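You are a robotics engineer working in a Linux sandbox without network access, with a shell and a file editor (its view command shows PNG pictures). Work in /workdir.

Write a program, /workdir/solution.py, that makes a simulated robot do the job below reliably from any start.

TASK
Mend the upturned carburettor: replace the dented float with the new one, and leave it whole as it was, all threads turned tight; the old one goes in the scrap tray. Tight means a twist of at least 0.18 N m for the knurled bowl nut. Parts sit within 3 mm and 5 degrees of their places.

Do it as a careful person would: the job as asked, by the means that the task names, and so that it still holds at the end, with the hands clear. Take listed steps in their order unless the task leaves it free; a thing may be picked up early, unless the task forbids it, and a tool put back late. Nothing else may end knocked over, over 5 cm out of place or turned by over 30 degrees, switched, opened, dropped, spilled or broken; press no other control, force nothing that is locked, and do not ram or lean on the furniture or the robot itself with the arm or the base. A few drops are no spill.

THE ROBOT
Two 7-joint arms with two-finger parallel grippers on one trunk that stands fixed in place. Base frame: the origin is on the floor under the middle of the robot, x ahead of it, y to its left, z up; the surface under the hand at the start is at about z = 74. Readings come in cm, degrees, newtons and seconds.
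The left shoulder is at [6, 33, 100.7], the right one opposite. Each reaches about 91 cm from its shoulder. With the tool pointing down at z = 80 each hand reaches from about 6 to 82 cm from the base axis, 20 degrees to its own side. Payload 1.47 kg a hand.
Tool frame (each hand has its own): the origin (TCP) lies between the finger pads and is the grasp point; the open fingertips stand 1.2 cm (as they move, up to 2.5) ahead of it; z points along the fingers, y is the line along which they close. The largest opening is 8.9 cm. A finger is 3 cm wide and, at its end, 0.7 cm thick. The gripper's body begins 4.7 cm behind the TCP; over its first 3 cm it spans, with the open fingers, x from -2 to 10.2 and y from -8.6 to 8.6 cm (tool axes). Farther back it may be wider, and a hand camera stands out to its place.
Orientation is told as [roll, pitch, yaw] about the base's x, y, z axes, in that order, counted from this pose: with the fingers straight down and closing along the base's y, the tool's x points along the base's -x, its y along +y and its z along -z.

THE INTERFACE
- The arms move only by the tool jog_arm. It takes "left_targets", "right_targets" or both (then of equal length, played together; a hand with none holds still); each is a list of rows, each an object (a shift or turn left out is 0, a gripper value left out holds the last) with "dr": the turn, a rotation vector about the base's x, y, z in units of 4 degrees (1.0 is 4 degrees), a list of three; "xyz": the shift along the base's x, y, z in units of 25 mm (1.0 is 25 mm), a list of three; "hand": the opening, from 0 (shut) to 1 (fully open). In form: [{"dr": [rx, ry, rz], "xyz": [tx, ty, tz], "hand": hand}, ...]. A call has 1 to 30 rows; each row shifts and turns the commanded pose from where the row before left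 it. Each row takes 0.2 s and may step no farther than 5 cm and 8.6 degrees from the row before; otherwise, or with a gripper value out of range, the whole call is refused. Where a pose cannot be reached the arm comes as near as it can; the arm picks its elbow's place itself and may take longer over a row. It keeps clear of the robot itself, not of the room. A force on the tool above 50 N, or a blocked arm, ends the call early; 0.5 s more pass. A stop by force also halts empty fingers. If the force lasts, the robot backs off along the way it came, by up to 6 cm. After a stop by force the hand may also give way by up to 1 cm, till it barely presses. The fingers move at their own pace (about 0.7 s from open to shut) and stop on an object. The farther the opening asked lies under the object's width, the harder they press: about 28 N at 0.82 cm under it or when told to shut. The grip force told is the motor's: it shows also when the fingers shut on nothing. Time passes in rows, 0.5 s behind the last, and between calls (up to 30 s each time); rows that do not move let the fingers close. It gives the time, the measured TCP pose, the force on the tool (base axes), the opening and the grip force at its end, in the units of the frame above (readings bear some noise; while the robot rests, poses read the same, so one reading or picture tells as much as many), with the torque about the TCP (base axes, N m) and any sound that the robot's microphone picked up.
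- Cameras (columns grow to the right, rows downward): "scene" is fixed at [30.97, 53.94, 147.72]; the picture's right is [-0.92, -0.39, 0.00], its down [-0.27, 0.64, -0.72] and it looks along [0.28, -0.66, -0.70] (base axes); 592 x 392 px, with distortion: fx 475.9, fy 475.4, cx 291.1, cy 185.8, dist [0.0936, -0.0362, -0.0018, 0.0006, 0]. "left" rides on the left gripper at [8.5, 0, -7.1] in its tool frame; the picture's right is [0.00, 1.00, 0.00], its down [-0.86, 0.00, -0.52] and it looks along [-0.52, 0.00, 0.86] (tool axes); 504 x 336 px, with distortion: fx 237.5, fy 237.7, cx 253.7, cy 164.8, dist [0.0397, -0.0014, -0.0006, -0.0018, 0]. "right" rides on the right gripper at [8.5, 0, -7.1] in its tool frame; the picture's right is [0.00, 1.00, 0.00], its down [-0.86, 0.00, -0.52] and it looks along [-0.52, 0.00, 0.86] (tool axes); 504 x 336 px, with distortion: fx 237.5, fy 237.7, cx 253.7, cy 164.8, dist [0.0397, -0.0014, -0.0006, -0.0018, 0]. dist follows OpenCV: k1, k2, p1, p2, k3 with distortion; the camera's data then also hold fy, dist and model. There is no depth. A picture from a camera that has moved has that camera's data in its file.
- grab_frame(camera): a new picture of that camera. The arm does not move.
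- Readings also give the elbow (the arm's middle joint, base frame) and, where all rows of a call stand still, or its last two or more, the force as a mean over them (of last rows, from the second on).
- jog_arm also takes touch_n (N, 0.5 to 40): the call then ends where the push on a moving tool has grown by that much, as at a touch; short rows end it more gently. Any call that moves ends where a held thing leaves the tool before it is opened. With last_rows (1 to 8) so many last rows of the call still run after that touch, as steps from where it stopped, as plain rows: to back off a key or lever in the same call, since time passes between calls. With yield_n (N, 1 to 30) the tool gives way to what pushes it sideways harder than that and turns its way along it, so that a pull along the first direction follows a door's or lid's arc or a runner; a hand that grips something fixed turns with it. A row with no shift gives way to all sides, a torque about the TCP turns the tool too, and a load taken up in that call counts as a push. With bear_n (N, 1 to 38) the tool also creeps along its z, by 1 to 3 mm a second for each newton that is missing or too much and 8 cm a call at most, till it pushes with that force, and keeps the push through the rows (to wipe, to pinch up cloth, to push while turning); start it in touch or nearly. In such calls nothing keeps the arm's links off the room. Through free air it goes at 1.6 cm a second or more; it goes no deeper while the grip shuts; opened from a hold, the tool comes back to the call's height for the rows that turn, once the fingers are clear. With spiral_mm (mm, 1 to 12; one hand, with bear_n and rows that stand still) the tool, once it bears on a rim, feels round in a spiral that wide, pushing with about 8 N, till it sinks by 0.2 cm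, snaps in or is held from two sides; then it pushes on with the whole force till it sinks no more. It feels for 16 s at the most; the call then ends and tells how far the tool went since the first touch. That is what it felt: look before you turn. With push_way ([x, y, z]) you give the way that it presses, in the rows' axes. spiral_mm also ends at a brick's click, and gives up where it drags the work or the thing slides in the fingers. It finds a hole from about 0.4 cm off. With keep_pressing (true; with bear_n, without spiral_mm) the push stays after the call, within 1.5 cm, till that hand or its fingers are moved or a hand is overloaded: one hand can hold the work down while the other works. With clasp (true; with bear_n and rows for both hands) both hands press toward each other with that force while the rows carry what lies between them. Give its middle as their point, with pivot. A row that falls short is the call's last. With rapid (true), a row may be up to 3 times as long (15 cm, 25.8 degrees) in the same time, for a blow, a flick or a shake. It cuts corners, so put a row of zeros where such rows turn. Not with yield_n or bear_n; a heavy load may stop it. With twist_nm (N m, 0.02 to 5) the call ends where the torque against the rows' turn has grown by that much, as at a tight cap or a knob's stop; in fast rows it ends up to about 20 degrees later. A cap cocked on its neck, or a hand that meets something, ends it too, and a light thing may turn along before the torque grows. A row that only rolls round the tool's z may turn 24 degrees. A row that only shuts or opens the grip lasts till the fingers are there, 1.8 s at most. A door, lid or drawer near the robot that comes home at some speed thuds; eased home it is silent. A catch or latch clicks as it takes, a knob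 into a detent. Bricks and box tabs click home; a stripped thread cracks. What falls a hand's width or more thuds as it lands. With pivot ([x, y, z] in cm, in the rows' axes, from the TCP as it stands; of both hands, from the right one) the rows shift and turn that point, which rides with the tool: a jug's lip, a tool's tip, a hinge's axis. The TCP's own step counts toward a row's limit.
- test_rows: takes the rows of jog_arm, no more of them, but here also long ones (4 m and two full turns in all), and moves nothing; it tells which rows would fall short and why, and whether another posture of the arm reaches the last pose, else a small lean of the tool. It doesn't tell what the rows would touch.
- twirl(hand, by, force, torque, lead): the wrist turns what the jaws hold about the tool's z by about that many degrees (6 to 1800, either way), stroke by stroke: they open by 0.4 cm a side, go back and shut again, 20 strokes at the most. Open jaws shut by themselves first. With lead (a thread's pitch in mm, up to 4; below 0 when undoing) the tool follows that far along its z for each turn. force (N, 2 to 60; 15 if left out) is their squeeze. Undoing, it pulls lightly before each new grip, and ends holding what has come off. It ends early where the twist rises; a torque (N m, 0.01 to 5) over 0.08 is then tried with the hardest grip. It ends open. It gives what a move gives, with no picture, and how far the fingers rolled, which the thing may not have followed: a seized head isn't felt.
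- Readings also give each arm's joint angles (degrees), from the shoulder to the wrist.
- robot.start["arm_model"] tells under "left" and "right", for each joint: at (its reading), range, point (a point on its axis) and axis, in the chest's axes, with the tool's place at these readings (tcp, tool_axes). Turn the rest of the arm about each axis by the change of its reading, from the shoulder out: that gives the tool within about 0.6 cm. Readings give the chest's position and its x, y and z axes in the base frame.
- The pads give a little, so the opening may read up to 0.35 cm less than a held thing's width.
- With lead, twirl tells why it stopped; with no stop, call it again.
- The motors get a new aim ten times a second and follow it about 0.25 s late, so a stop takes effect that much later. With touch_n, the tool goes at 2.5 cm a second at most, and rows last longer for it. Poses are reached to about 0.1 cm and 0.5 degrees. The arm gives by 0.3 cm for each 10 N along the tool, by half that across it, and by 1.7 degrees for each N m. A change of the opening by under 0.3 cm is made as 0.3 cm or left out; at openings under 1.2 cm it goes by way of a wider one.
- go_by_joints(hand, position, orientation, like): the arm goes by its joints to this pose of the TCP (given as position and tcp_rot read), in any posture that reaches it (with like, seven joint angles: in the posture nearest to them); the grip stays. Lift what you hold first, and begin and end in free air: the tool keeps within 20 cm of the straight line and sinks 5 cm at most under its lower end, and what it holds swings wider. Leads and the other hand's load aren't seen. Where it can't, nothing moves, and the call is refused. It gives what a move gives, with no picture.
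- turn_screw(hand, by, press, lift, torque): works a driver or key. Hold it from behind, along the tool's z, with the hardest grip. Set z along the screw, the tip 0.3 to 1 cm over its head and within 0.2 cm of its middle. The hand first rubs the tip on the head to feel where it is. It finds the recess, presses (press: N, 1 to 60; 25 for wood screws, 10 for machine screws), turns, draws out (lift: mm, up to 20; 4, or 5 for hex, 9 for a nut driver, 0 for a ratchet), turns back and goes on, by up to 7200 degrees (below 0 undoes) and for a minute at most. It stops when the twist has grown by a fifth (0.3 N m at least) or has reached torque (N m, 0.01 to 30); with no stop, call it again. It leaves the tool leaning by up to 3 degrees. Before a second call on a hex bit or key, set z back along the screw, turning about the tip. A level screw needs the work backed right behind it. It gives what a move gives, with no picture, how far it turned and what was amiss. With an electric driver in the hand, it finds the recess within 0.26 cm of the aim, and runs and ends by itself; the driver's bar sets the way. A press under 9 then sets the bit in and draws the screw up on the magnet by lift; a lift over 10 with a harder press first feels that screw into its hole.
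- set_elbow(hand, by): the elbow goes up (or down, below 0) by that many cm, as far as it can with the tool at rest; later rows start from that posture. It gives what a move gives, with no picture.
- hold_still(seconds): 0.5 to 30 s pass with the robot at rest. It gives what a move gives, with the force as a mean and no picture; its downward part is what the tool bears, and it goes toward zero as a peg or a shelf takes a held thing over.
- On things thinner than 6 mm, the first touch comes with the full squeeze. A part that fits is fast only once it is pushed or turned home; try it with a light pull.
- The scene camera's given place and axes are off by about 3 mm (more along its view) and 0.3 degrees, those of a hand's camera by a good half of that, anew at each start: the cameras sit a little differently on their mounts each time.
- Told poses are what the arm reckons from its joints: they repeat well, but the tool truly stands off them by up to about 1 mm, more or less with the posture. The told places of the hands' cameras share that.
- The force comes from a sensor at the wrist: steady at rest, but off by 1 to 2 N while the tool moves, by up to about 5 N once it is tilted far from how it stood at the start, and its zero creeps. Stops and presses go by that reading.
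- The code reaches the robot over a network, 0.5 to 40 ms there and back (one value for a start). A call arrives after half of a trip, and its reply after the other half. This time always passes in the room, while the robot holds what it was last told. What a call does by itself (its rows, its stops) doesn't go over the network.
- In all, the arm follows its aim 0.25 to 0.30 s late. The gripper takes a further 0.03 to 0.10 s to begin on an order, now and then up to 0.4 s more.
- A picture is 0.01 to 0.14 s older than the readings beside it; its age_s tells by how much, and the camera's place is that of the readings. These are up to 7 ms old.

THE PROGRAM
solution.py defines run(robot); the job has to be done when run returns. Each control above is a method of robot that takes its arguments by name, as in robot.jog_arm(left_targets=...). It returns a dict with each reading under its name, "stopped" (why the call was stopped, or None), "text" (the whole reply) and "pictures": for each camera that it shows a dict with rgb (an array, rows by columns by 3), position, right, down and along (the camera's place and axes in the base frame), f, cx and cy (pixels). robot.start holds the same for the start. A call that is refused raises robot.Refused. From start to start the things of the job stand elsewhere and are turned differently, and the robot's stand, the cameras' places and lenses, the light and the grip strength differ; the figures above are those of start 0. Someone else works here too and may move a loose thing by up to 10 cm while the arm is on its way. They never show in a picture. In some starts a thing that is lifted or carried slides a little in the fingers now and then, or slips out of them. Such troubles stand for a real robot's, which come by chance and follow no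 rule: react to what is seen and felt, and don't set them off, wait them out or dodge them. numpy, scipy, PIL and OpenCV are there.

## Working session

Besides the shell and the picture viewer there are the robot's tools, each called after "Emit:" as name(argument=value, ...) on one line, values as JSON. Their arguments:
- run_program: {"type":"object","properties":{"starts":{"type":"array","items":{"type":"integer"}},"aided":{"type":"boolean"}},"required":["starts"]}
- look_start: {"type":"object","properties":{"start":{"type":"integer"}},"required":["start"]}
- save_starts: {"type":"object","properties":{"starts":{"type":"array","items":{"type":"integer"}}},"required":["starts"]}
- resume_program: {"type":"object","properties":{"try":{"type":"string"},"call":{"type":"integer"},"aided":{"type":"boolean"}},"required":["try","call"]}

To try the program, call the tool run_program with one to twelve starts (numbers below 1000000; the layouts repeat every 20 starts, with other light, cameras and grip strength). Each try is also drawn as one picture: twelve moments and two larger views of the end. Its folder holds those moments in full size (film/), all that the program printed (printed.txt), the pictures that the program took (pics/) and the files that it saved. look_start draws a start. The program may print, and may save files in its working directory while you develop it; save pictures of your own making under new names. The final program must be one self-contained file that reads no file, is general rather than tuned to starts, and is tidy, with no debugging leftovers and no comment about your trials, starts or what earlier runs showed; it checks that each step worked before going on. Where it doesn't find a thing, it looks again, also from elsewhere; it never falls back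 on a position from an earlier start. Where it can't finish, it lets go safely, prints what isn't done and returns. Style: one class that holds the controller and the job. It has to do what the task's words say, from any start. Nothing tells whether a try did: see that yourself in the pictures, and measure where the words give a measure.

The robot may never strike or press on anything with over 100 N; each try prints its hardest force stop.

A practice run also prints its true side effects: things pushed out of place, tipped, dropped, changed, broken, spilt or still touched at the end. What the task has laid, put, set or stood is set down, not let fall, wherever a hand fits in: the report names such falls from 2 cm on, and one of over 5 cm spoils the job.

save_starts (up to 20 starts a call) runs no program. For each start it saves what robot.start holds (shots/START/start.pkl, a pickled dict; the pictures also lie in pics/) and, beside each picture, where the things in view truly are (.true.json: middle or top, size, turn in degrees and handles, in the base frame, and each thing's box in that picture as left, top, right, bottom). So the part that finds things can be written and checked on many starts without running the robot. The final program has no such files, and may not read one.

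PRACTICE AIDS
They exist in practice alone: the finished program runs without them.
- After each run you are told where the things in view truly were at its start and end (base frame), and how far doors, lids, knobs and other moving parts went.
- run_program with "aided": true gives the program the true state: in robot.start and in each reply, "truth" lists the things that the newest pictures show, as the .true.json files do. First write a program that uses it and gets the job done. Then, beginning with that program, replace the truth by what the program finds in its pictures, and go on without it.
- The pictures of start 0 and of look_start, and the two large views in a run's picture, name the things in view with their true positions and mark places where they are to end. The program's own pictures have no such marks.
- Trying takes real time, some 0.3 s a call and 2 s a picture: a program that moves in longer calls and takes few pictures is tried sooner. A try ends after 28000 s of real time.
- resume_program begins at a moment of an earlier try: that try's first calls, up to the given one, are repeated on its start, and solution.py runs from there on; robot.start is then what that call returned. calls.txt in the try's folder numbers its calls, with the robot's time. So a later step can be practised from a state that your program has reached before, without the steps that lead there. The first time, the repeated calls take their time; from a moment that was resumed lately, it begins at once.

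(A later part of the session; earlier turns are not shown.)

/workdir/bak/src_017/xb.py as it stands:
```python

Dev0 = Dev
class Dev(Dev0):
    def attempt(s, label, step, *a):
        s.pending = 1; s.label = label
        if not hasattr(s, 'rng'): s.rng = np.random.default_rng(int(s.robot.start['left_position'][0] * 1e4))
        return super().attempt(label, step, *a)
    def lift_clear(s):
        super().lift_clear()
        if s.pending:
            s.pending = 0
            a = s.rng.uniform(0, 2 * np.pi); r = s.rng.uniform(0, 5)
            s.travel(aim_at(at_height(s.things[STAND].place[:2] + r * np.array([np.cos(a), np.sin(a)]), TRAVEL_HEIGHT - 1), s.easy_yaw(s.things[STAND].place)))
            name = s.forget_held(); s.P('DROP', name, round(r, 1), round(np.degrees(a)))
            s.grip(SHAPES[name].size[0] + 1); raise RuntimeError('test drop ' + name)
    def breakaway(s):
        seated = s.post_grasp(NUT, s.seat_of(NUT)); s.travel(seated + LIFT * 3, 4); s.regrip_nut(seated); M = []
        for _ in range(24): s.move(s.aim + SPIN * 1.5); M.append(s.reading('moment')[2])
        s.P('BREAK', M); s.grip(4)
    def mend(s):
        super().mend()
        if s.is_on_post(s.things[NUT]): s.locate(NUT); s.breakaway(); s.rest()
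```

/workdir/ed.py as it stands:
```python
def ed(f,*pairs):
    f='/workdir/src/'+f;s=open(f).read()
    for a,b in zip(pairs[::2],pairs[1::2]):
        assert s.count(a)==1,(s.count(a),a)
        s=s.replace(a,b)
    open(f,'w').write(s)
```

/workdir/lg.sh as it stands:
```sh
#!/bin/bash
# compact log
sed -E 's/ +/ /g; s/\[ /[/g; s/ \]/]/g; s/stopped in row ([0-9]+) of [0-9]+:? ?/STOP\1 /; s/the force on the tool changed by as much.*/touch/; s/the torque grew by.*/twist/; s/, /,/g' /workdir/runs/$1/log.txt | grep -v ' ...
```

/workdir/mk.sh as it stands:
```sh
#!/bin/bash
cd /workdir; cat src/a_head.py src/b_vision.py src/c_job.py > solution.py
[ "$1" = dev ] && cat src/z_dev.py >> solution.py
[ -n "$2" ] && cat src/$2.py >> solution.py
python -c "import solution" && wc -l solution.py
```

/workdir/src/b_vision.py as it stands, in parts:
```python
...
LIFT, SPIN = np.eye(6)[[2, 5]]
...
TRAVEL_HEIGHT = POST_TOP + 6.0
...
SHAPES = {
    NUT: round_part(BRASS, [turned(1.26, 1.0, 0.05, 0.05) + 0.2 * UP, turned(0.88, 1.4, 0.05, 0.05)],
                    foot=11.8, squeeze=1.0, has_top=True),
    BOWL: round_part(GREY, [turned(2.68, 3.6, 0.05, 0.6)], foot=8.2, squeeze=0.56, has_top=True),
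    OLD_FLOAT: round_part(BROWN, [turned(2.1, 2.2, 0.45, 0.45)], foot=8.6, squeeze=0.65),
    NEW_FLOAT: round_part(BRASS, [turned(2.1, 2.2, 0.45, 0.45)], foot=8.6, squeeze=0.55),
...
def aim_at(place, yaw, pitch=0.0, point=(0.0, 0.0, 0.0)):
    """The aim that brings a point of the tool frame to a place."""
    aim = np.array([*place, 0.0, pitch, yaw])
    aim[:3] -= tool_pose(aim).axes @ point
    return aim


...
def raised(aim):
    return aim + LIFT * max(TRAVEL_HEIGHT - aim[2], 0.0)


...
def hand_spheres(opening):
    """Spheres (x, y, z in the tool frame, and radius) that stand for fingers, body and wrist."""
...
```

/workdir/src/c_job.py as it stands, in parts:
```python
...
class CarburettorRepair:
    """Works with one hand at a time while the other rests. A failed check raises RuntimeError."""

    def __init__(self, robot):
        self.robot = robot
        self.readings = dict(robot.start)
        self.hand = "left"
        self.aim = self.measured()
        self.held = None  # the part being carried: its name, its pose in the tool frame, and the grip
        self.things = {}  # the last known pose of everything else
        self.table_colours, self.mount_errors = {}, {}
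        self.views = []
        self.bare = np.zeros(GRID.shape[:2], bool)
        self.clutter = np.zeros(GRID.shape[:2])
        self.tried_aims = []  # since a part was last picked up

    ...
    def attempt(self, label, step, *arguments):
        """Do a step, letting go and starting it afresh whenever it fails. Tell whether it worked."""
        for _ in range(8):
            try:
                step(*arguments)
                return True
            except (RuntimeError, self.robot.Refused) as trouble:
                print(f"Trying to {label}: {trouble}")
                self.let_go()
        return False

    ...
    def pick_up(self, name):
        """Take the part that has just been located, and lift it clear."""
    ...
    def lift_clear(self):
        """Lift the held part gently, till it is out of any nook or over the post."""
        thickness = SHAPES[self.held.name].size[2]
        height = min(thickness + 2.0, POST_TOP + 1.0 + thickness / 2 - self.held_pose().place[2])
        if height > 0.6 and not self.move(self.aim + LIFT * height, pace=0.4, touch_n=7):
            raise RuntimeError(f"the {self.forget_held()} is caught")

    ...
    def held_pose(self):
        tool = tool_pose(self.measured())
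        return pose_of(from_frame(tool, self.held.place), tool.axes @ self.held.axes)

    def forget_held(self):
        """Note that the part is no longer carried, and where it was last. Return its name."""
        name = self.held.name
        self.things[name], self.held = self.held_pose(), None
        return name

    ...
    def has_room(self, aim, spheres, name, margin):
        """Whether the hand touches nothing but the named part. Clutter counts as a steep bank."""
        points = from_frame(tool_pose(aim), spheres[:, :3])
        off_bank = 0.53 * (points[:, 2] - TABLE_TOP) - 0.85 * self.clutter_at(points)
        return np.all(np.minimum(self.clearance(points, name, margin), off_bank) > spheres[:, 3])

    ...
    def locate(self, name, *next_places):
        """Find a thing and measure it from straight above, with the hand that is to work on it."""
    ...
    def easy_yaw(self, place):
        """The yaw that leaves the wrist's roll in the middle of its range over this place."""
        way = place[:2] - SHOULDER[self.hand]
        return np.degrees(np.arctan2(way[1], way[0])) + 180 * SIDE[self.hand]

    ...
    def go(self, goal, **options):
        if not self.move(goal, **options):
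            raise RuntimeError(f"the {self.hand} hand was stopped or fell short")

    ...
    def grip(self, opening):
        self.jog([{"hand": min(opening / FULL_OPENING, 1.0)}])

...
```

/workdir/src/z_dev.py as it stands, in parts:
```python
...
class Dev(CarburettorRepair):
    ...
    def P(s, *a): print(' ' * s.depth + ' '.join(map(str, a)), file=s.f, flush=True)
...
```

```bash
cd /workdir; sed -n 361,710p src/c_job.py; cat src/z_dev.py
```

```text
            yaws = sorted(self.easy_yaw(spot) + np.arange(-120, 121, 20), key=lambda yaw: abs(yaw - self.aim[5]))
            aims += [aim_at(place, yaw, pitch, held.place) for yaw in yaws]
        near = self.first_feasible(aims, held.name, shape.size[0] + 1.1)
        self.travel(near + LIFT * 4.0)
        if not self.move(near + LIFT * 1.2, pace=0.5, touch_n=4):
            raise RuntimeError(f"something lies where the {held.name} was to go")
        self.lower_till_borne(near[2] - 4.0)
        self.release()
        self.go(backed_off(self.aim, shape.size[2] + 1.0), pace=1.5)

    def let_go(self):
        """Leave the hand empty and in free air, setting down what it carries."""
        failures = (RuntimeError, self.robot.Refused)
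        self.jog_and_read([{}] * 8)
        self.aim = self.measured()
        for _ in range(2):
            if self.held:
                with suppress(*failures):
                    self.lift_clear()
                    self.look_round(LOOKOUTS[0])
                    self.measure_slide()
                    self.park()
        if self.held:
            with suppress(*failures):
                self.lower_till_touch(TABLE_TOP)
                self.release()
        with suppress(*failures):
            self.grip(self.reading("width") + 1.0)
            self.go(raised(self.aim), pace=1.5)

    # ------------------------------------------------------------ room for the hand

    def floor_under(self, places):
        """The height of what would bear a part at these places."""
        floor = np.full(places.shape[:-1], TABLE_TOP)
        for name in self.things.keys() & FIXTURES:
            pose, corner = self.things[name], SHAPES[name].solids[0].high
            inside = np.all(abs(into_frame(pose, at_height(places, 0.0))[..., :2]) < corner[:2], axis=-1)
            floor = np.maximum(floor, inside * (pose.place[2] + corner[2]))
        return floor

    def clutter_at(self, places):
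        """How deep these places lie in large things of unknown shape; below 0 outside them."""
        cells = (np.atleast_2d(places)[:, :2] - GRID[0, 0]) / CELL
        return ndimage.map_coordinates(self.clutter, cells.T, order=1, mode="nearest")

    def clearance(self, points, ignored, margin=0.25):
        """How far points lie from the table and the known things on it, but for one."""
        gaps = [distance_to(SHAPES[name], pose, points, margin)
                for name, pose in self.things.items() if name != ignored]
        return np.min([*gaps, points[:, 2] - TABLE_TOP], axis=0)

    def has_room(self, aim, spheres, name, margin):
        """Whether the hand touches nothing but the named part. Clutter counts as a steep bank."""
        points = from_frame(tool_pose(aim), spheres[:, :3])
        off_bank = 0.53 * (points[:, 2] - TABLE_TOP) - 0.85 * self.clutter_at(points)
        return np.all(np.minimum(self.clearance(points, name, margin), off_bank) > spheres[:, 3])

    def first_feasible(self, aims, name, opening):
        """The first untried aim that the arm reaches with room for the hand all the way in."""
        spheres = np.vstack([hand_spheres(SHAPES[name].size[0])]
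                            + [hand_spheres(opening) - [0, 0, back, 0] for back in (0, 2, 4)])
        for margin, aim in product((0.25, -0.1), aims):
            if any(np.allclose(aim, other, atol=0.3) for other in self.tried_aims):
                continue
            if all(self.has_room(aim + LIFT * height, spheres, name, margin) for height in (0, 4)):
                self.tried_aims.append(aim)
                path = [self.aim, raised(backed_off(aim, 5.0)), aim, raised(aim)]
                rows = [row for leg in zip(path, path[1:], (6, 2, 2)) for row in rows_between(*leg)]
                if "fall short" not in self.robot.test_rows(**{f"{self.hand}_targets": rows})["text"]:
                    return aim
        self.tried_aims.clear()
        raise RuntimeError(f"there is no room or reach to handle the {name}")

    # ------------------------------------------------------------ finding things

    def locate(self, name, *next_places):
        """Find a thing and measure it from straight above, with the hand that is to work on it."""
        tried = []
        for place in self.guesses(name):
            visits = sum(apart(place, other) < 3 for other in tried)
            tried.append(place)
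            for _ in range(3 if visits < 3 else 0):
                self.look_round(place, *next_places, spin=(0, 50, -50)[visits])
                pose = self.find_fixture(name) if name in FIXTURES else self.find_part(name)
                if not pose:
                    break
                self.things[name] = pose
                if apart(pose.place, place) < 1.5:
                    return
                place = pose.place
        raise RuntimeError(f"the {name} is nowhere to be seen")

    def confirm(self, name):
        """See in one more picture that a thing has not been moved."""
        self.views.append(self.look(self.hand))
        again = fit_outline(self.views[-1:], SHAPES[name], self.things[name], SLIDE, 1.0)
        if again.match < 0.2 or apart(again.place, self.things[name].place) > 0.6:
            raise RuntimeError(f"the {name} is no longer where it was seen")

    def guesses(self, name):
        """Places where a thing may be. When they run out, look for more from somewhere else."""
        if name in self.things:
            yield self.things[name].place
        yield from self.sightings(name)
        if STAND in self.things:
            yield self.things[STAND].place
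        for lookout in LOOKOUTS:
            self.look_round(lookout, height=TRAVEL_HEIGHT + 8)
            yield from self.sightings(name)

    def sightings(self, name):
        return [*self.blobs(name, self.views)[:2], *self.blobs(name, [self.look("scene")])[:1]]

    def blobs(self, name, views):
        """Places within reach where these views show something like the named thing."""
        shape = SHAPES[name]
        allowed = (self.clutter < 1) & np.any([overreach(hand, GRID) < 8 for hand in SIDE], axis=0)
        return likely_places(views, shape, at_height(GRID, self.floor_under(GRID) + shape.size[2] / 2), allowed)

    def find_fixture(self, name):
        """The pose of the board, the carburettor or the tray in the latest views, or None."""
        shape, known = SHAPES[name], self.things.get(name)
        if known:
            fit = fit_outline(self.views, shape, known, SLIDE_AND_SPIN, 1.5)
            if fit.match > 0.3:
                return fit
        seeds = [pose_of(seed.place, turn(spin * UP) @ seed.axes)
                 for view in self.views for seed in patches(view, shape, shape.seat) for spin in (0, 90)]
        fits = [fit_outline(self.views, shape, seed, SLIDE_AND_SPIN, 4.0) for seed in seeds + [known] if seed]
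        if known:
            fits = [fit for fit in fits if self.clutter_at(fit.place) < 0
                    and (fit.match > 0.3 or apart(fit.place, known.place) > 3)]
        return max((fit for fit in fits if fit.support > 0.5), key=lambda fit: fit.support, default=None)

    def find_part(self, name):
        """The pose of a round part in the latest views, or None."""
        shape = SHAPES[name]
        seeds = [self.seat_of(name).place, *self.blobs(name, self.views)]
        if name in self.things:
            seeds.append(self.things[name].place)
        rough = sorted((fit_outline(self.views, shape, pose_of(seed), SHIFT, 1.5) for seed in seeds),
                       key=lambda fit: -fit.match)
        fits = [self.settled(name, fit) for index, fit in enumerate(rough)
                if fit.match > 0.1 and all(apart(fit.place, other.place) > 1 for other in rough[:index])]
        return max(filter(is_convincing, fits), key=lambda fit: fit.support, default=None)

    def settled(self, name, upright):
        """From a part's upright fit, the way it really lies; None if it cannot be lying there."""
        shape = SHAPES[name]
        on_post = self.is_on_post(upright)
        if on_post and is_convincing(upright):
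            if abs(upright.place[2] - shape.seat) < 0.4:
                upright.place[2] = shape.seat
            return upright if upright.place[2] >= shape.seat else None
        leans = [turn(UP * way) @ turn([tilt, 0, 0]) for tilt, ways in ((45, 360), (90, 180))
                 for way in range(0, ways, 45)]
        if shape.has_top:
            leans += [lean @ turn([180, 0, 0]) for lean in leans]
        fits = [fit_outline(self.views, shape, pose_of(upright.place, lean), ANY_WAY, 1.0) for lean in leans]
        pose = self.right_way_round(shape, max(fits, key=lambda fit: fit.support))
        flat = upright if on_post else self.right_way_round(shape, upright)
        borne = abs(flat.place[2] - shape.size[2] / 2 - self.floor_under(flat.place)) < 0.6
        top_shows = shape.has_top and top_evidence(self.views, shape, flat) > 0
        if abs(pose.axes[2, 2]) > 0.97 or flat.support > pose.support * (1 - 0.15 * borne - 0.12 * top_shows):
            flat.match = max(flat.match, pose.match)
            pose = flat
        points = from_frame(pose, shape.cloud)
        foot = points[points[:, 2] < points[:, 2].min() + 0.01].mean(0)
        gap = foot[2] - self.floor_under(foot)
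        if abs(gap) < 0.8:
            pose.place[2] -= gap
        gaps = self.clearance(from_frame(pose, shape.cloud), name)
        rests_in_the_open = gaps.min() < 0.8 and np.median(gaps) > 0 and self.clutter_at(foot) < 1
        return pose if rests_in_the_open else None

    def right_way_round(self, shape, pose):
        """A fitted pose, or the one with the part's top at the other end if that is likelier."""
        reverse = fit_outline(self.views, shape, pose_of(pose.place, pose.axes @ turn([180, 0, 0])), SHIFT, 0.6)
        if shape.has_top:
            return max(pose, reverse, key=lambda fit: fit.support + 0.2 * top_evidence(self.views, shape, fit))
        outward = unit(at_height(pose.place - self.things[BOARD].place, 0.0))
        return max(pose, reverse, key=lambda fit: fit.axes[:, 2] @ (UP + 0.3 * outward))

    def look_round(self, place, *next_places, spin=0, height=TRAVEL_HEIGHT):
        """Look down on a place from two opposite sides, so that the camera's errors cancel."""
        if not self.held:
            self.use(self.best_hand(place, *next_places))
            if self.is_contorted():
                self.rest()
        way = place[:2] - SHOULDER[self.hand]
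        over = at_height(SHOULDER[self.hand] + unit(way) * np.clip(np.linalg.norm(way), 25, REACH), height)
        yaws = self.easy_yaw(over) + spin + np.array([-90, 90])
        views = []
        for yaw in sorted(yaws, key=lambda yaw: abs(yaw - self.aim[5])):
            self.travel(aim_at(over, yaw), None if self.held else FULL_OPENING)
            views.append(self.look(self.hand))
        self.take_in(views)

    def take_in(self, views):
        """Update the map of the table, and the fixtures that are new, moved or seen from above."""
        self.views = views
        for name in FIXTURES:
            pose, known = self.find_fixture(name), self.things.get(name)
            if pose and (not known or apart(pose.place, known.place) > 1
                         or apart(pose.place, self.aim) < SHAPES[name].size[0] / 2):
                self.things[name] = pose
        self.bare |= bare_table(views)
        depth = depth_inside(~self.bare & (self.floor_under(GRID) == TABLE_TOP))
        self.clutter = np.where(depth > 5, depth, 5 - depth_inside(depth <= 5))

    def look(self, camera):
        reply = self.robot.grab_frame(camera=camera)
        self.readings.update(reply)
        return self.view_of(camera, reply["pictures"][camera])

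    def view_of(self, camera, picture):
        """A picture freed of distortion, with its colours named and its camera's place."""
        focal = np.array([picture["f"], picture.get("fy", picture["f"])])
        middle = np.array([picture["cx"], picture["cy"]])
        lens = np.array([[focal[0], 0, middle[0]], [0, focal[1], middle[1]], [0, 0, 1]])
        rgb = cv2.undistort(np.float32(picture["rgb"]), lens, np.array(picture.get("dist", [0] * 5), float))
        view = SimpleNamespace(rgb=rgb, focal=focal, middle=middle, origin=np.array(picture["position"]),
                               axes=np.array([picture["right"], picture["down"], picture["along"]]))
        if camera not in self.table_colours:
            self.table_colours[camera] = table_colour(rgb)
        view.labels = label_colours(rgb, self.table_colours[camera])
        if camera in SIDE:
            if camera not in self.mount_errors:
                error, agreement = mount_error(view)
                self.mount_errors[camera] = error * (agreement > 0.5)
            tool = pose_of(self.readings[f"{camera}_position"], view.axes.T @ CAMERA_AXES)
            view.origin = from_frame(tool, CAMERA_PLACE + self.mount_errors[camera])
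            mask_fingers(view, tool, self.readings[f"{camera}_width"])
        return view

    # ------------------------------------------------------------ moving

    def reading(self, name):
        return self.readings[f"{self.hand}_{name}"]

    def easy_yaw(self, place):
        """The yaw that leaves the wrist's roll in the middle of its range over this place."""
        way = place[:2] - SHOULDER[self.hand]
        return np.degrees(np.arctan2(way[1], way[0])) + 180 * SIDE[self.hand]

    def measured(self):
        aim = np.array([*self.reading("position"), *self.reading("tcp_rot")], float)
        roughly = self.easy_yaw(aim) + SIDE[self.hand] * self.reading("joint angles")[6]
        return aim + SPIN * 360 * round((roughly - aim[5]) / 360)

    def best_hand(self, *places):
        """The hand that reaches the first place, and if possible the next; else the one at work."""
        def shortfalls(hand):
            return [max(overreach(hand, place), -1) for place in places]
        return min(SIDE, key=lambda hand: (shortfalls(hand), hand != self.hand))

    def use(self, hand):
        if hand != self.hand:
            self.rest()
            self.hand = hand
            self.aim = self.measured()

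    def rest(self):
        """Take the hand out of the way, and its arm back to a plain posture with the elbow up."""
        place = REST[self.hand]
        aim = aim_at(place, self.easy_yaw(place))
        self.move(raised(self.aim))
        self.move(aim)
        if self.is_contorted():
            with suppress(self.robot.Refused):
                self.readings.update(self.robot.set_elbow(hand=self.hand, by=20))
                self.readings.update(self.robot.go_by_joints(
                    hand=self.hand, position=place.tolist(), like=REST_JOINTS,
                    orientation=[0.0, 0.0, float(aim[5] + 180) % 360 - 180]))
        self.aim = self.measured()

    def is_contorted(self):
        _, _, upper_arm_roll, _, forearm_roll, wrist_bend, wrist_roll = self.reading("joint angles")
        return max(abs(upper_arm_roll), abs(forearm_roll)) > 80 or wrist_bend < 0 or abs(wrist_roll) > 172

    def travel(self, goal, opening=None):
        """Go up, over and down to an aim in free air, and take the pose reached as the new aim."""
        if self.aim[2] < TRAVEL_HEIGHT - 0.5:
            self.go(raised(self.aim))
        if goal[2] < TRAVEL_HEIGHT - 0.5:
            self.go(raised(goal), opening=opening)
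            self.go(goal, pace=min(2.0, (TRAVEL_HEIGHT - goal[2]) / 3), pause=2)
        else:
            self.go(goal, opening=opening, pause=2)
        self.aim = self.measured()

    def lower_till_touch(self, lowest):
        """Go gently down, to this height at most. Tell whether something was touched."""
        return not self.move(self.aim + LIFT * min(lowest - self.aim[2], -0.15), pace=0.18, touch_n=2)

    def lower_till_borne(self, lowest):
        if not self.lower_till_touch(lowest):
            raise RuntimeError(f"nothing bears the {self.held.name}")

    def go(self, goal, **options):
        if not self.move(goal, **options):
            raise RuntimeError(f"the {self.hand} hand was stopped or fell short")

    def move(self, goal, pace=3.0, spin_pace=20, opening=None, pause=0, **options):
        """Go straight to an aim, `pace` cm or `spin_pace` degrees a row. Tell whether it got there."""
        start, change = self.aim, goal - self.aim
        length, angle = np.linalg.norm(change.reshape(2, 3), axis=1)
        only_rolls = np.abs([start[3:5], goal[3:5]]).max() < 1.5 and length < 0.1 * angle / spin_pace
        count = int(max(length / pace, angle / (spin_pace if only_rolls else 8))) + 1
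        if count + pause > 30:
            return (self.move(start + change / 2, pace, spin_pace, opening, **options)
                    and self.move(goal, pace, spin_pace, opening, pause, **options))
        rows = rows_between(start, goal, count) + [{}] * pause
        if opening is not None:
            rows[0]["hand"] = opening / FULL_OPENING
        stopped = self.jog(rows, **options)
        reached = self.measured()
        arrived = not stopped and np.all(abs(reached - goal) < [0.6, 0.6, 0.6, 4, 4, 4])
        if "touch_n" in options and "force on the tool changed" in stopped:
            self.aim = start + change * ((reached - start)[:3] @ change[:3]) / (change[:3] @ change[:3])
        else:
            self.aim = goal if arrived and "bear_n" not in options else reached
        return arrived

    def grip(self, opening):
        self.jog([{"hand": min(opening / FULL_OPENING, 1.0)}])

    def jog(self, rows, **options):
        """Play rows, check that what was carried is still held, and tell why they stopped early."""
        stopped = self.jog_and_read(rows, **options)
        if self.held and self.reading("width") < self.held.width - 0.3:
            raise RuntimeError(f"the {self.forget_held()} slipped out of the fingers")
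        return stopped

    def jog_and_read(self, rows, **options):
        self.readings.update(self.robot.jog_arm(**{f"{self.hand}_targets": rows}, **options))
        return self.readings["stopped"] or ""


def run(robot):
    CarburettorRepair(robot).mend()


import pickle, time, traceback
np.set_printoptions(precision=2, suppress=True, linewidth=250)
TN = {NUT: 'knurled bowl nut', BOWL: 'float bowl', OLD_FLOAT: 'dented float', NEW_FLOAT: 'new float', STAND: 'upturned carburettor', TRAY: 'scrap tray', BOARD: 'carburettor board'}
def fmt(x):
    if isinstance(x, SimpleNamespace) and hasattr(x, 'place'):
        return f"<{x.place} ax{x.axes[:,2]} m{getattr(x,'match',0):.2f} s{getattr(x,'support',0):.2f}>"
    if isinstance(x, (list, np.ndarray)) and np.size(x) > 8: return f'[{len(x)}]'
    if isinstance(x, float): return f'{x:.3f}'
    return str(x)
class Dev(CarburettorRepair):
    def __init__(s, robot):
        s.f = open('log.txt', 'w'); s.t0 = time.time(); s.meta = []; s.truth = {}; s.depth = 0
        super().__init__(robot)
    def P(s, *a): print(' ' * s.depth + ' '.join(map(str, a)), file=s.f, flush=True)
    def jog_and_read(s, rows, **o):
        r = super().jog_and_read(rows, **o); R = s.readings
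        ex = [l for l in R['text'].split('\n') if not l.startswith(('left_', 'right_', 'chest', 'time', 'truth', 'stopped')) and 'joints allow' not in l]
        s.P('J', f"{R['time']}/{time.time()-s.t0:.0f}", s.hand[0], len(rows), o or '', s.measured(), 'F', s.reading('wrist_force'), 'M', s.reading('moment')[2], 'w', s.reading('width'), s.reading('finger_force'), 'j', [round(x) for x in s.reading('joint angles')], 'e', round(s.reading('elbow')[2]), (R['stopped'] or '')[:110], ex or '')
        return r
    def view_of(s, camera, picture):
        v = super().view_of(camera, picture); now = {}
        for t in s.readings.get('truth') or []:
            if 'centre' in t: s.truth[t['name']] = now[t['name']] = t
        s.meta.append(dict(camera=camera, readings={k: x for k, x in s.readings.items() if k not in ('pictures', 'truth', 'text')}, truth=now, held=s.held and dict(vars(s.held), place=s.held.place.copy()), things={k: (p.place.copy(), p.axes.copy()) for k, p in s.things.items()}))
        s.P('PIC', len(s.meta) - 1, camera)
        if s.held and TN[s.held.name] in now:
            t = now[TN[s.held.name]]; s.P('  HELD', s.held.name, 'true-believed', t['centre'] - s.held_pose().place, 'tilt', t.get('tilt'))
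        return v
def traced(name):
    def f(s, *a, **k):
        s.P('>', name, *map(fmt, a), k or ''); s.depth += 1
        try: r = getattr(CarburettorRepair, name)(s, *a, **k)
        except Exception as e:
            s.depth -= 1; s.P('!!', name, repr(e)); raise
        s.depth -= 1
        if r is not None or name.startswith('find'): s.P('<', name, fmt(r))
        if name == 'locate':
            p = s.things[a[0]]; t = s.truth.get(TN[a[0]])
            s.P('LOC', a[0], fmt(p), 'tilt', round(tilt_of(p)), *(['err', p.place - t['centre'], 'true tilt', t.get('tilt')] if t else []), 'stand', fmt(s.things.get(STAND)))
        return r
    setattr(Dev, name, f)
for n in 'survey set_aside scrap_old_float keep_scrapped fit screw_nut_on lower_onto_post feel_for_hole check_seated unscrew_nut start_thread tighten_nut fetch pick_up measure_slide approach rest park set_down let_go first_feasible locate find_part settled look_round'.split(): traced(n)
def run(robot):
    d = Dev(robot)
    try: d.mend(); d.look('scene')
    except Exception: d.P(traceback.format_exc()); raise
    finally:
        for k, t in d.truth.items(): d.P('END', k, t['centre'], t.get('yaw'), t.get('tilt'))
        pickle.dump(d.meta, open('meta.pkl', 'wb'))
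```

```bash
cd /workdir; cat runs/023_start134/printed.txt | head -40; ./lg.sh 023_start134 | grep -n '!!' | head -40
```

```text
Trying to take the nut off: the nut slipped out of the fingers
Trying to fit the new float: the new float slipped out of the fingers
Trying to screw the nut on tight: the nut slipped out of the fingers
Trying to screw the nut on tight: the nut is nowhere to be seen
Trying to screw the nut on tight: the nut is nowhere to be seen
Trying to screw the nut on tight: the nut is nowhere to be seen
Trying to screw the nut on tight: the nut is nowhere to be seen
Trying to screw the nut on tight: the nut is nowhere to be seen
Trying to screw the nut on tight: the nut is nowhere to be seen
Trying to screw the nut on tight: the nut is nowhere to be seen
Not done: screw the nut on tight; see that the dented float is still in the tray
81: !! set_down RuntimeError('the nut slipped out of the fingers')
82: !! park RuntimeError('the nut slipped out of the fingers')
83:!! set_aside RuntimeError('the nut slipped out of the fingers')
212: !! set_down RuntimeError('the new float slipped out of the fingers')
213: !! park RuntimeError('the new float slipped out of the fingers')
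214: !! fetch RuntimeError('the new float slipped out of the fingers')
215:!! fit RuntimeError('the new float slipped out of the fingers')
370: !! set_down RuntimeError('the nut slipped out of the fingers')
371: !! park RuntimeError('the nut slipped out of the fingers')
372: !! fetch RuntimeError('the nut slipped out of the fingers')
373:!! screw_nut_on RuntimeError('the nut slipped out of the fingers')
467: !! locate RuntimeError('the nut is nowhere to be seen')
468: !! fetch RuntimeError('the nut is nowhere to be seen')
469:!! screw_nut_on RuntimeError('the nut is nowhere to be seen')
587: !! locate RuntimeError('the nut is nowhere to be seen')
588: !! fetch RuntimeError('the nut is nowhere to be seen')
589:!! screw_nut_on RuntimeError('the nut is nowhere to be seen')
701: !! locate RuntimeError('the nut is nowhere to be seen')
702: !! fetch RuntimeError('the nut is nowhere to be seen')
703:!! screw_nut_on RuntimeError('the nut is nowhere to be seen')
806: !! locate RuntimeError('the nut is nowhere to be seen')
807: !! fetch RuntimeError('the nut is nowhere to be seen')
808:!! screw_nut_on RuntimeError('the nut is nowhere to be seen')
926: !! locate RuntimeError('the nut is nowhere to be seen')
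927: !! fetch RuntimeError('the nut is nowhere to be seen')
928:!! screw_nut_on RuntimeError('the nut is nowhere to be seen')
1046: !! locate RuntimeError('the nut is nowhere to be seen')
1047: !! fetch RuntimeError('the nut is nowhere to be seen')
1048:!! screw_nut_on RuntimeError('the nut is nowhere to be seen')
1151: !! locate RuntimeError('the nut is nowhere to be seen')
1152: !! fetch RuntimeError('the nut is nowhere to be seen')
1153:!! screw_nut_on RuntimeError('the nut is nowhere to be seen')
```

```bash
cd /workdir; ./lg.sh 023_start134 | sed -n '62,100p;190,216p;335,378p' | cut -c1-230
```

```text
 J 106.2/294 l 13 [66.82 3.16 91.04 -0.3 -0.1 34.] F [-0.2,-0.1,-0.2] M 0.01 w 3.63 0.2 j [5,54,43,57,-34,80,-106] e 115 
 J 107.2/296 l 1 [66.85 3.2 91.07 -0.3 -0.1 34.] F [0.0,-0.4,-0.1] M -0.01 w 2.52 25.5 j [5,54,43,57,-34,80,-106] e 115 
 J 110.3/309 l 13 [66.87 3.21 91.15 -0.1 0.1 274.1] F [-0.6,2.0,-0.1] M 0.04 w 2.52 25.5 j [22,48,7,56,-6,76,123] e 116 
 J 111.7/314 l 9 {'touch_n': 3} [66.87 3.21 91.15 -0.1 0.1 273.9] F [-0.4,1.4,-0.1] M 0.04 w 2.52 25.1 j [22,48,7,57,-6,76,122] e 117 stopped in row 5 (left hand): touch
 J 112.7/316 l 1 [66.9 3.12 91.16 -0.1 0.1 273.9] F [0.3,0.2,-0.2] M 0.01 w 3.63 0.2 j [22,48,7,56,-6,76,122] e 116 
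 J 115.8/322 l 13 [66.88 3.12 91.15 -0.3 -0.1 33.9] F [-0.2,-0.1,0.0] M 0.01 w 3.63 0.1 j [5,54,44,56,-34,81,-106] e 115 
 J 116.7/325 l 1 [66.84 3.19 91.17 -0.3 -0.1 33.9] F [0.5,0.0,0.0] M -0.01 w 2.52 25.4 j [5,54,44,56,-34,81,-106] e 115 
 J 120.0/339 l 13 [66.87 3.22 91.24 -0.1 0.1 274.2] F [-0.2,2.9,-0.3] M -0.02 w 2.52 24.8 j [22,48,8,56,-6,76,123] e 117 
 J 121.5/344 l 9 {'touch_n': 3} [66.87 3.23 91.24 -0.1 0. 274.1] F [0.2,1.1,0.0] M 0.03 w 2.52 25.0 j [22,48,8,57,-6,76,123] e 117 stopped in row 5 (left hand): touch
 J 122.4/346 l 1 [66.89 3.12 91.24 -0.1 0. 274.1] F [0.3,-0.4,-0.1] M 0.0 w 3.63 0.0 j [22,48,8,56,-6,76,123] e 117 
 J 125.5/350 l 13 [66.8 3.12 91.23 -0.1 -0.3 33.9] F [-0.5,-0.8,0.1] M 0.02 w 3.63 0.1 j [5,54,44,56,-34,81,-106] e 115 
 J 126.7/354 l 1 [66.85 3.17 91.21 -0.1 -0.3 33.9] F [-0.9,0.8,0.2] M -0.01 w 2.52 25.1 j [5,54,43,56,-34,81,-106] e 115 
 J 129.8/365 l 13 [66.89 3.2 91.38 -0.1 -0.1 274.3] F [0.3,1.1,-0.3] M 0.01 w 2.52 25.0 j [22,48,7,56,-5,76,123] e 117 
 J 132.1/371 l 9 {'touch_n': 3} [66.86 3.16 92.28 -0.1 -0.1 274.1] F [-0.1,-0.4,-0.3] M -0.01 w 2.52 24.7 j [22,47,7,55,-5,78,122] e 117 
 > park 
 > set_down [15] 
 < first_feasible [48.5 1.47 77.14 0. 0. 263.46]
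 J 133.0/373 l 1 [66.87 3.19 94.72 -0.1 -0.2 274.1] F [0.2,0.0,0.4] M 0.02 w 2.52 25.5 j [23,48,7,51,-5,82,122] e 117 
 J 134.6/376 l 7 [54.24 1.99 94.63 0.1 -0.2 266.7] F [0.2,-0.1,-0.6] M 0.03 w 1.55 0.0 j [24,21,10,94,-4,66,122] e 126 stopped in row 5 (left hand): the held thing left the tool; the commanded pose is now the measured one ['heard:
 !! set_down RuntimeError('the nut slipped out of the fingers')
 !! park RuntimeError('the nut slipped out of the fingers')
!! set_aside RuntimeError('the nut slipped out of the fingers')
> let_go 
 J 136.7/378 l 8 [54.26 1.97 94.67 0. -0.3 266.7] F [0.3,-0.3,-0.3] M 0.01 w 1.55 0.0 j [24,21,10,93,-4,66,122] e 126 
 J 137.6/379 l 1 [54.26 1.97 94.67 0. -0.3 266.7] F [0.5,-0.4,-0.2] M 0.0 w 2.55 0.0 j [24,21,10,93,-4,66,122] e 126 
 J 138.3/380 l 1 [54.26 1.96 94.67 0. -0.3 266.7] F [0.4,-0.2,-0.2] M 0.01 w 2.55 0.0 j [24,21,10,93,-4,66,122] e 126 
> set_aside nut 
 > locate nut 
 J 139.7/382 l 4 [54.23 2.04 94.6 -0.1 0. 237.3] F [0.1,-0.2,0.0] M 0.02 w 8.88 0.0 j [21,21,14,93,-5,66,93] e 126 
 J 142.6/388 l 12 [54.24 2. 94.55 0.1 -0.1 57.2] F [-0.1,0.1,-0.2] M 0.01 w 8.88 0.2 j [0,26,40,93,-18,68,-79] e 125 
 < find_part <[62.41 2.39 78.4] ax[0. -0. -1.] m0.86 s1.66>
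 J 145.4/394 l 5 [62.34 2.43 94.61 0.1 0.1 61.6] F [0.1,-0.2,0.2] M 0.01 w 8.88 0.0 j [6,40,35,69,-22,77,-78] e 120 
 J 148.2/400 l 11 [62.44 2.41 94.6 0. -0.1 241.3] F [0.1,0.0,-0.1] M 0.02 w 8.88 0.1 j [26,36,3,70,-2,74,91] e 121 
 < find_part <[62.41 2.39 78.4] ax[0. -0. -1.] m0.72 s1.33>
 LOC nut <[62.41 2.39 78.4] ax[0. -0. -1.] m0.72 s1.33> tilt 180 stand <[66.91 3.22 76.6] ax[0. 0. 1.] m0.60 s1.15>
 > pick_up nut 
 > approach nut 
 < first_feasible [61.35 2.08 80.58 0. 0. 16.51]
 J 161.2/427 l 29 [61.28 2.13 94.62 -0.1 0.2 16.7] F [0.0,-0.2,-0.2] M 0.01 w 4.11 0.1 j [2,41,42,72,-26,77,-120] e 120 
 J 269.9/681 l 1 [66.86 3.13 94.64 -0.2 0.1 64.] F [-0.3,0.2,-0.1] M 0.0 w 8.88 0.0 j [10,52,35,50,-27,84,-80] e 116 
 J 274.0/688 l 18 [32.97 40.09 105.99 0.4 0.2 194.4] F [0.0,-0.5,0.0] M 0.0 w 8.88 0.1 j [-35,-41,14,136,9,85,-11] e 126 
 J 277.7/695 r 16 [66.48 -20.12 94.66 -0.2 -0.2 -257.7] F [-0.1,0.1,-0.6] M 0.02 w 8.88 0.0 j [9,30,4,79,-2,70,91] e 123 
 J 280.5/702 r 11 [66.48 -20.13 94.53 0.1 0.2 -78.2] F [-0.1,0.2,-0.2] M 0.01 w 8.88 0.0 j [-10,34,31,79,-17,72,-80] e 123 
 < find_part <[66.81 -20.17 75.93] ax[-0.01 -0.58 0.81] m0.89 s1.82>
 LOC new float <[66.81 -20.17 75.93] ax[-0.01 -0.58 0.81] m0.89 s1.82> tilt 36 stand <[66.87 3.19 76.6] ax[0. 0. 1.] m0.73 s1.53>
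 > pick_up new float 
 > approach new float 
 < first_feasible [66.79 -21.14 77.27 0. 36. -91.2]
 J 283.9/711 r 5 [66.68 -23.36 94.58 0.3 35.9 -90.8] F [-0.2,-0.1,-0.5] M 0.0 w 5.81 0.0 j [-35,36,43,88,14,63,-94] e 122 
 J 286.5/715 r 10 [66.71 -23.33 80.3 0.1 35.9 -91.3] F [-0.1,0.1,-0.4] M 0.01 w 5.81 0.1 j [-32,48,39,94,11,47,-100] e 117 
 < find_part <[66.8 -20.13 75.93] ax[0. -0.59 0.81] m0.90 s2.65>
 < approach [66.79 -21.14 77.27 0. 36. -91.2]
 J 290.4/725 r 10 {'touch_n': 5} [66.83 -21.1 77.33 0. 35.9 -90.8] F [0.1,0.1,-0.1] M 0.03 w 5.81 0.2 j [-29,52,38,93,10,44,-99] e 116 
 J 291.3/727 r 1 [66.83 -21.11 77.32 0. 35.9 -90.8] F [0.0,0.1,-0.2] M 0.02 w 4.22 16.3 j [-29,52,38,93,10,44,-99] e 116 
 J 294.0/734 r 11 {'touch_n': 7} [66.79 -21.17 81.53 0. 35.9 -90.8] F [0.0,0.1,-0.7] M 0.02 w 4.22 16.2 j [-30,47,40,93,11,48,-98] e 118 
 > park 
 > set_down [15] 
 < first_feasible [48. -12.94 77.09 0. 0.17 -94.54]
 J 295.8/738 r 5 [66.77 -21.09 94.66 0. 35.9 -90.8] F [0.0,0.1,-0.4] M 0.01 w 4.22 16.7 j [-33,36,43,88,14,62,-92] e 122 
 J 297.8/742 r 7 [48.05 -13. 94.65 -0.2 0.3 -94.6] F [0.2,0.2,-0.2] M 0.01 w 4.14 15.6 j [-21,1,46,120,0,60,-60] e 130 
 J 299.2/746 r 9 [48.01 -12.92 84.84 -0.3 0.2 -94.7] F [0.4,0.3,-0.3] M 0.02 w 3.59 0.1 j [-18,12,44,127,-12,45,-51] e 128 stopped in row 6 (right hand): the held thing left the tool; the commanded pose is now the measured one ['h
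 !! set_down RuntimeError('the new float slipped out of the fingers')
 !! park RuntimeError('the new float slipped out of the fingers')
 !! fetch RuntimeError('the new float slipped out of the fingers')
!! fit RuntimeError('the new float slipped out of the fingers')
> let_go 
 J 461.4/1114 l 2 [49.1 1.62 78.86 0. -35.9 260.6] F [0.0,-0.2,-0.3] M 0.0 w 3.63 0.0 j [10,26,17,121,52,35,62] e 125 
 > locate carburettor [48.51 -1.95 75.88] 
 J 463.3/1118 l 6 [49.08 1.63 94.59 0. -35.9 260.6] F [0.1,-0.2,0.0] M -0.01 w 3.63 0.2 j [10,8,15,118,42,52,79] e 129 
 J 465.4/1122 l 8 [66.87 3.25 94.57 0.2 0.4 243.9] F [-0.1,0.0,-0.1] M 0.01 w 8.88 0.1 j [24,47,4,52,-4,81,92] e 117 
 J 468.4/1128 l 12 [66.89 3.12 94.56 -0.1 -0.3 64.] F [0.2,0.1,-0.3] M 0.01 w 8.88 0.0 j [12,51,30,50,-23,84,-81] e 116 
 LOC carburettor <[66.88 3.2 76.6] ax[0. 0. 1.] m0.68 s1.41> tilt 0 stand <[66.88 3.2 76.6] ax[0. 0. 1.] m0.68 s1.41>
 > locate nut [66.88 3.2 76.6] 
 J 471.2/1134 l 9 [48.46 -1.91 94.64 0. -0.1 50.6] F [-0.1,0.1,-0.3] M 0.0 w 8.88 0.2 j [2,21,44,99,-16,66,-79] e 127 
 J 474.0/1141 l 11 [48.51 -1.93 94.63 0.3 0.2 230.5] F [0.0,0.1,-0.1] M 0.01 w 8.88 0.1 j [24,17,18,100,-6,64,94] e 127 
 < find_part <[48.48 -2.13 75.28] ax[-0.15 -0.99 -0.04] m0.69 s1.57>
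 LOC nut <[48.48 -2.13 75.28] ax[-0.15 -0.99 -0.04] m0.69 s1.57> tilt 92 stand <[66.88 3.2 76.6] ax[0. 0. 1.] m0.68 s1.41>
 > pick_up nut 
 > approach nut 
 < first_feasible [48.33 -3.11 77.23 0. -27. 81.28]
 J 480.3/1153 l 19 [48.16 -4.41 94.7 -0.3 -27.2 81.2] F [-0.1,-0.1,-0.5] M -0.01 w 4.14 0.0 j [28,39,34,72,-38,98,-36] e 121 
 J 482.9/1159 l 10 [48.22 -4.34 79.84 -0.4 -27.1 81.4] F [0.0,0.1,-0.4] M 0.01 w 4.14 0.1 j [27,48,32,82,-43,82,-28] e 117 
 < find_part <[48.48 -2.29 75.26] ax[0.16 0.99 0.05] m0.72 s2.25>
 < first_feasible [48.64 -1.31 77.21 0. -27. 260.61]
 J 487.0/1171 l 5 [48.21 -4.35 94.56 -0.4 -27. 81.4] F [0.6,-0.7,-0.5] M 0.05 w 4.14 0.1 j [28,39,34,72,-37,97,-36] e 121 
 J 492.1/1179 l 23 [48.88 0.02 94.57 -0.2 -26.8 260.6] F [-0.4,0.0,-0.6] M 0.02 w 4.14 0.0 j [11,9,19,114,29,51,93] e 129 
 J 494.6/1182 l 10 [48.88 -0.02 79.79 0. -26.8 260.4] F [-0.2,-0.1,0.0] M 0.01 w 4.14 0.0 j [10,25,22,120,32,30,83] e 125 
 < find_part <[48.5 -2.11 75.29] ax[-0.16 -0.99 -0.05] m0.87 s3.22>
 < first_feasible [48.34 -3.09 77.24 0. -27. 80.53]
 J 499.7/1194 l 5 [48.85 0.01 94.62 0.1 -26.7 260.5] F [-0.3,0.2,0.2] M 0.03 w 4.14 0.0 j [10,9,20,115,29,50,93] e 129 
 J 504.9/1202 l 23 [48.16 -4.35 94.59 0.3 -27.3 80.5] F [-0.2,0.1,0.1] M -0.03 w 4.14 0.1 j [28,40,36,71,-38,98,-36] e 121 
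 J 507.4/1207 l 10 [48.16 -4.41 79.78 0.4 -27.3 80.4] F [-0.3,-0.2,-0.3] M -0.02 w 4.14 0.1 j [27,48,32,81,-42,82,-29] e 117 
 < find_part <[48.51 -2.11 75.3] ax[-0.16 -0.98 -0.06] m0.89 s4.12>
 < approach [48.34 -3.09 77.24 0. -27. 80.53]
 J 513.4/1221 l 8 {'touch_n': 5} [48.33 -3.08 77.27 -0.3 -27. 80.8] F [-0.1,-0.4,0.1] M -0.01 w 4.14 0.1 j [25,49,33,85,-45,78,-27] e 117 
 J 514.5/1224 l 1 [48.33 -3.09 77.28 -0.3 -27. 80.8] F [-0.2,-0.4,0.4] M -0.02 w 2.52 24.1 j [25,49,33,85,-45,78,-27] e 117 
 J 516.8/1231 l 9 {'touch_n': 7} [48.31 -3.14 80.67 -0.3 -26.9 80.7] F [-0.3,-0.1,-1.1] M -0.02 w 2.52 24.4 j [24,46,34,85,-43,81,-29] e 118 
 > park 
 > set_down [15] 
 < first_feasible [48.68 4.97 76.81 0. 63. 84.78]
 J 518.3/1237 l 5 [48.3 -3.18 94.61 -0.5 -26.7 80.7] F [0.2,-0.5,0.4] M 0.02 w 1.55 0.0 j [25,36,36,76,-38,95,-36] e 122 stopped in row 5 (left hand): the held thing left the tool; the commanded pose is now the measured one ['hear
 !! set_down RuntimeError('the nut slipped out of the fingers')
 !! park RuntimeError('the nut slipped out of the fingers')
 !! fetch RuntimeError('the nut slipped out of the fingers')
!! screw_nut_on RuntimeError('the nut slipped out of the fingers')
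> let_go 
 J 520.4/1241 l 8 [48.3 -3.18 94.59 -0.4 -26.7 80.7] F [0.0,-0.1,-0.2] M -0.01 w 1.55 0.0 j [25,36,36,76,-38,95,-36] e 122 ['heard: thud']
 J 521.3/1243 l 1 [48.3 -3.18 94.59 -0.4 -26.7 80.7] F [-0.2,-0.2,-0.3] M -0.02 w 2.55 0.1 j [25,36,36,76,-38,95,-36] e 122 
 J 522.1/1245 l 1 [48.3 -3.18 94.59 -0.4 -26.7 80.7] F [0.1,-0.3,-0.3] M 0.01 w 2.55 0.1 j [25,36,36,76,-38,95,-36] e 122 
> screw_nut_on 
```

```bash
cd /workdir; cp -r src bak/src_023; cat ed.py; cat src/xb.py; cat t13.py | head -60; grep -n "raised(" src/*.py
```

```text
def ed(f,*pairs):
    f='/workdir/src/'+f;s=open(f).read()
    for a,b in zip(pairs[::2],pairs[1::2]):
        assert s.count(a)==1,(s.count(a),a)
        s=s.replace(a,b)
    open(f,'w').write(s)

Dev0 = Dev
class Dev(Dev0):
    def attempt(s, label, step, *a):
        if not hasattr(s, 'rng'): s.rng = np.random.default_rng(int(s.robot.start['left_position'][0] * 1e4))
        s.pending = s.rng.random() < {'take the nut off': 0.0, 'take the bowl off': .5, 'fit the bowl': .5, 'screw the nut on tight': 1}.get(label, .6)
        lost = 0
        for _ in range(7):
            try:
                step(*a); print('OK', label); return True
            except (RuntimeError, s.robot.Refused) as trouble:
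                print(f"Trying to {label}: {trouble}"); s.let_go(); lost += 'nowhere' in str(trouble)
                if lost: break
        return False
    def lift_clear(s):
        super().lift_clear()
        if s.pending:
            s.pending = 0
            a = s.rng.uniform(0, 2 * np.pi); r = s.rng.uniform(0, 7)
            s.travel(aim_at(at_height(s.things[STAND].place[:2] + r * np.array([np.cos(a), np.sin(a)]), TRAVEL_HEIGHT), s.easy_yaw(s.things[STAND].place)))
            name = s.forget_held(); s.P('DROP', name, round(r, 1), round(np.degrees(a)))
            s.grip(SHAPES[name].size[0] + 1); raise RuntimeError('test drop')
from t12 import *
class R:
    def test_rows(s,**k): return dict(text='')
for run,V,name in [('016_start60',[27,28],NUT),('016_start55',[8,9],NUT),('016_start57',[9,10],NUT),('016_start45',[6,7],NUT),('016_start52',[6,7],NUT),('016_start51',[13,14],BOWL),('016_start55',[16,17],BOWL),('016_start58',[32,33],BOWL),('016_start46',[107,108],BOWL),('016_start56',[133,134],OLD_FLOAT),('016_start49',[8,9],NUT),('022_start62',[72,73],NUT),('022_start66',[36,37],BOWL),('022_start67',[42,43],NUT),('022_start68',[53,54],NUT),('022_start71',[18,19],OLD_FLOAT)]:
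    c=case(run,V);c.robot=R();c.tried_aims=[];c.hand='right';p=c.things[name]=c.find_part(name);c.hand=c.best_hand(p.place);c.aim=aim_at(p.place+UP*10,c.easy_yaw(p.place))
    if name!=NUT and '016' in run: c.things.pop(NUT)
    t0=time.time()
    try: a=c.first_feasible(c.grasps(name),name,SHAPES[name].size[0]+1.6);a=(a,into_frame(tool_pose(a),p.place)-c.grasp_point(name))
    except RuntimeError as e: a=e
    print(run,name,into_frame(c.things[STAND],p.place),round(tilt_of(p)),c.hand,a,f'{time.time()-t0:.1f}s')
src/b_vision.py:186:def raised(aim):
src/c_job.py:224:                self.travel(raised(aim_at(place, self.handy_yaw(name, place), point=self.held.place)))
src/c_job.py:389:            self.go(raised(self.aim), pace=1.5)
src/c_job.py:428:                path = [self.aim, raised(backed_off(aim, 5.0)), aim, raised(aim)]
src/c_job.py:628:        self.move(raised(self.aim))
src/c_job.py:645:            self.go(raised(self.aim))
src/c_job.py:647:            self.go(raised(goal), opening=opening)
src/xa.py:17:        s.go(raised(s.aim))
```

```bash
cd /workdir; for r in runs/0*; do if grep -qs "slipped" $r/printed.txt; then echo $r $(grep -c slipped $r/printed.txt) $(tail -1 $r/printed.txt | cut -c1-60); fi; done
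```

```text
runs/013_start0 1 KeyError: 'yaw'
runs/013_start8 1 KeyError: 'yaw'
runs/015_start42 1 The carburettor is mended.
runs/015_start44 4 The carburettor is mended.
runs/017_start111 1 The carburettor is mended.
runs/022_start64 2 The carburettor is mended.
runs/022_start65 1 Not done: take the bowl off; put the dented float in the scr
runs/022_start72 1 Not done: take the nut off; take the bowl off; put the dente
runs/023_start134 3 Not done: screw the nut on tight; see that the dented float
runs/023_start139 1 The carburettor is mended.
```

```bash
cd /workdir; python - <<'EOF'
from ed import ed
ed('b_vision.py','''def raised(aim):
    return aim + LIFT * max(TRAVEL_HEIGHT - aim[2], 0.0)''','''def raised(aim, height=TRAVEL_HEIGHT):
    return aim + LIFT * max(height - aim[2], 0.0)''')
ed('c_job.py','''        if self.aim[2] < TRAVEL_HEIGHT - 0.5:
            self.go(raised(self.aim))
        if goal[2] < TRAVEL_HEIGHT - 0.5:
            self.go(raised(goal), opening=opening)
            self.go(goal, pace=min(2.0, (TRAVEL_HEIGHT - goal[2]) / 3), pause=2)
''','''        height = self.carrying_height(goal) if self.held else TRAVEL_HEIGHT
        if self.aim[2] < height - 0.5:
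            self.go(raised(self.aim, height))
        if goal[2] < height - 0.5:
            self.go(raised(goal, height), opening=opening)
            self.go(goal, pace=min(2.0, (height - goal[2]) / 3), pause=2)
''',
'''    def first_feasible(self, aims, name, opening):''','''    def carrying_height(self, goal):
        """The lowest height at which the hand and its load get to an aim well clear of everything."""
        width = SHAPES[self.held.name].size[0]
        spheres = np.vstack([hand_spheres(width), [*self.held.place, width / 2]]) + [0, 0, 0, 2.5]
        for height in np.arange(max(self.aim[2], goal[2]), TRAVEL_HEIGHT, 2.5):
            way = np.linspace(raised(self.aim, height), raised(goal, height), 30)
            if all(self.has_room(aim, spheres, self.held.name, 1.0) for aim in way):
                return height
        return TRAVEL_HEIGHT

    def first_feasible(self, aims, name, opening):''',
'''    """Works with one hand at a time while the other rests. A failed check raises RuntimeError."""
''','''    """Works with one hand at a time while the other rests.

    A failed check raises RuntimeError, and a fruitless search LookupError.
    """
''',
'''        self.robot = robot
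''','''        self.robot = robot
        self.failures = (RuntimeError, LookupError, robot.Refused)
''',
'''        for _ in range(8):
            try:
                step(*arguments)
                return True
            except (RuntimeError, self.robot.Refused) as trouble:
                print(f"Trying to {label}: {trouble}")
''','''        patience = 9
        while patience > 0:
            try:
                step(*arguments)
                return True
            except self.failures as trouble:
                print(f"Trying to {label}: {trouble}")
                patience -= 3 if isinstance(trouble, LookupError) else 1
''',
'''        failures = (RuntimeError, self.robot.Refused)
''','',
'''                with suppress(*failures):
                    self.lift_clear()''','''                with suppress(*self.failures):
                    self.lift_clear()''',
'''            with suppress(*failures):
                self.lower_till_touch''','''            with suppress(*self.failures):
                self.lower_till_touch''',
'''        with suppress(*failures):
            self.grip''','''        with suppress(*self.failures):
            self.grip''',
'''raise RuntimeError(f"the {name} is nowhere''','''raise LookupError(f"the {name} is nowhere''')
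ed('z_dev.py',"first_feasible locate","first_feasible carrying_height locate")
EOF
cat > src/xd.py <<'EOF'

Dev0 = Dev
class Dev(Dev0):
    """Leaves parts askew on the table, to exercise the low carry."""
    def set_aside(s, name):
        super().set_aside(name)
        if getattr(s, 'done_' + name, 0): return
        setattr(s, 'done_' + name, 1)
        rng = np.random.default_rng(int(s.robot.start['left_position'][0] * 1e4) + len(name))
        if rng.random() < 0.3: return
        s.locate(name); s.pick_up(name)
        p = s.held_pose().place
        s.go(raised(s.aim))
        spot = np.array([rng.uniform(40, 50), p[1] + rng.uniform(-25, 25), 79.5])
        g = aim_at(spot, s.easy_yaw(spot) + rng.uniform(-60, 60), rng.choice([-36, 60, 60]), s.held.place)
        s.go(raised(g)); s.go(g)
        n = s.forget_held(); s.P('DROP', n, spot)
        s.grip(SHAPES[n].size[0] + 1); s.go(raised(s.aim))
EOF
./mk.sh dev xd
```

```text
1248 solution.py
```

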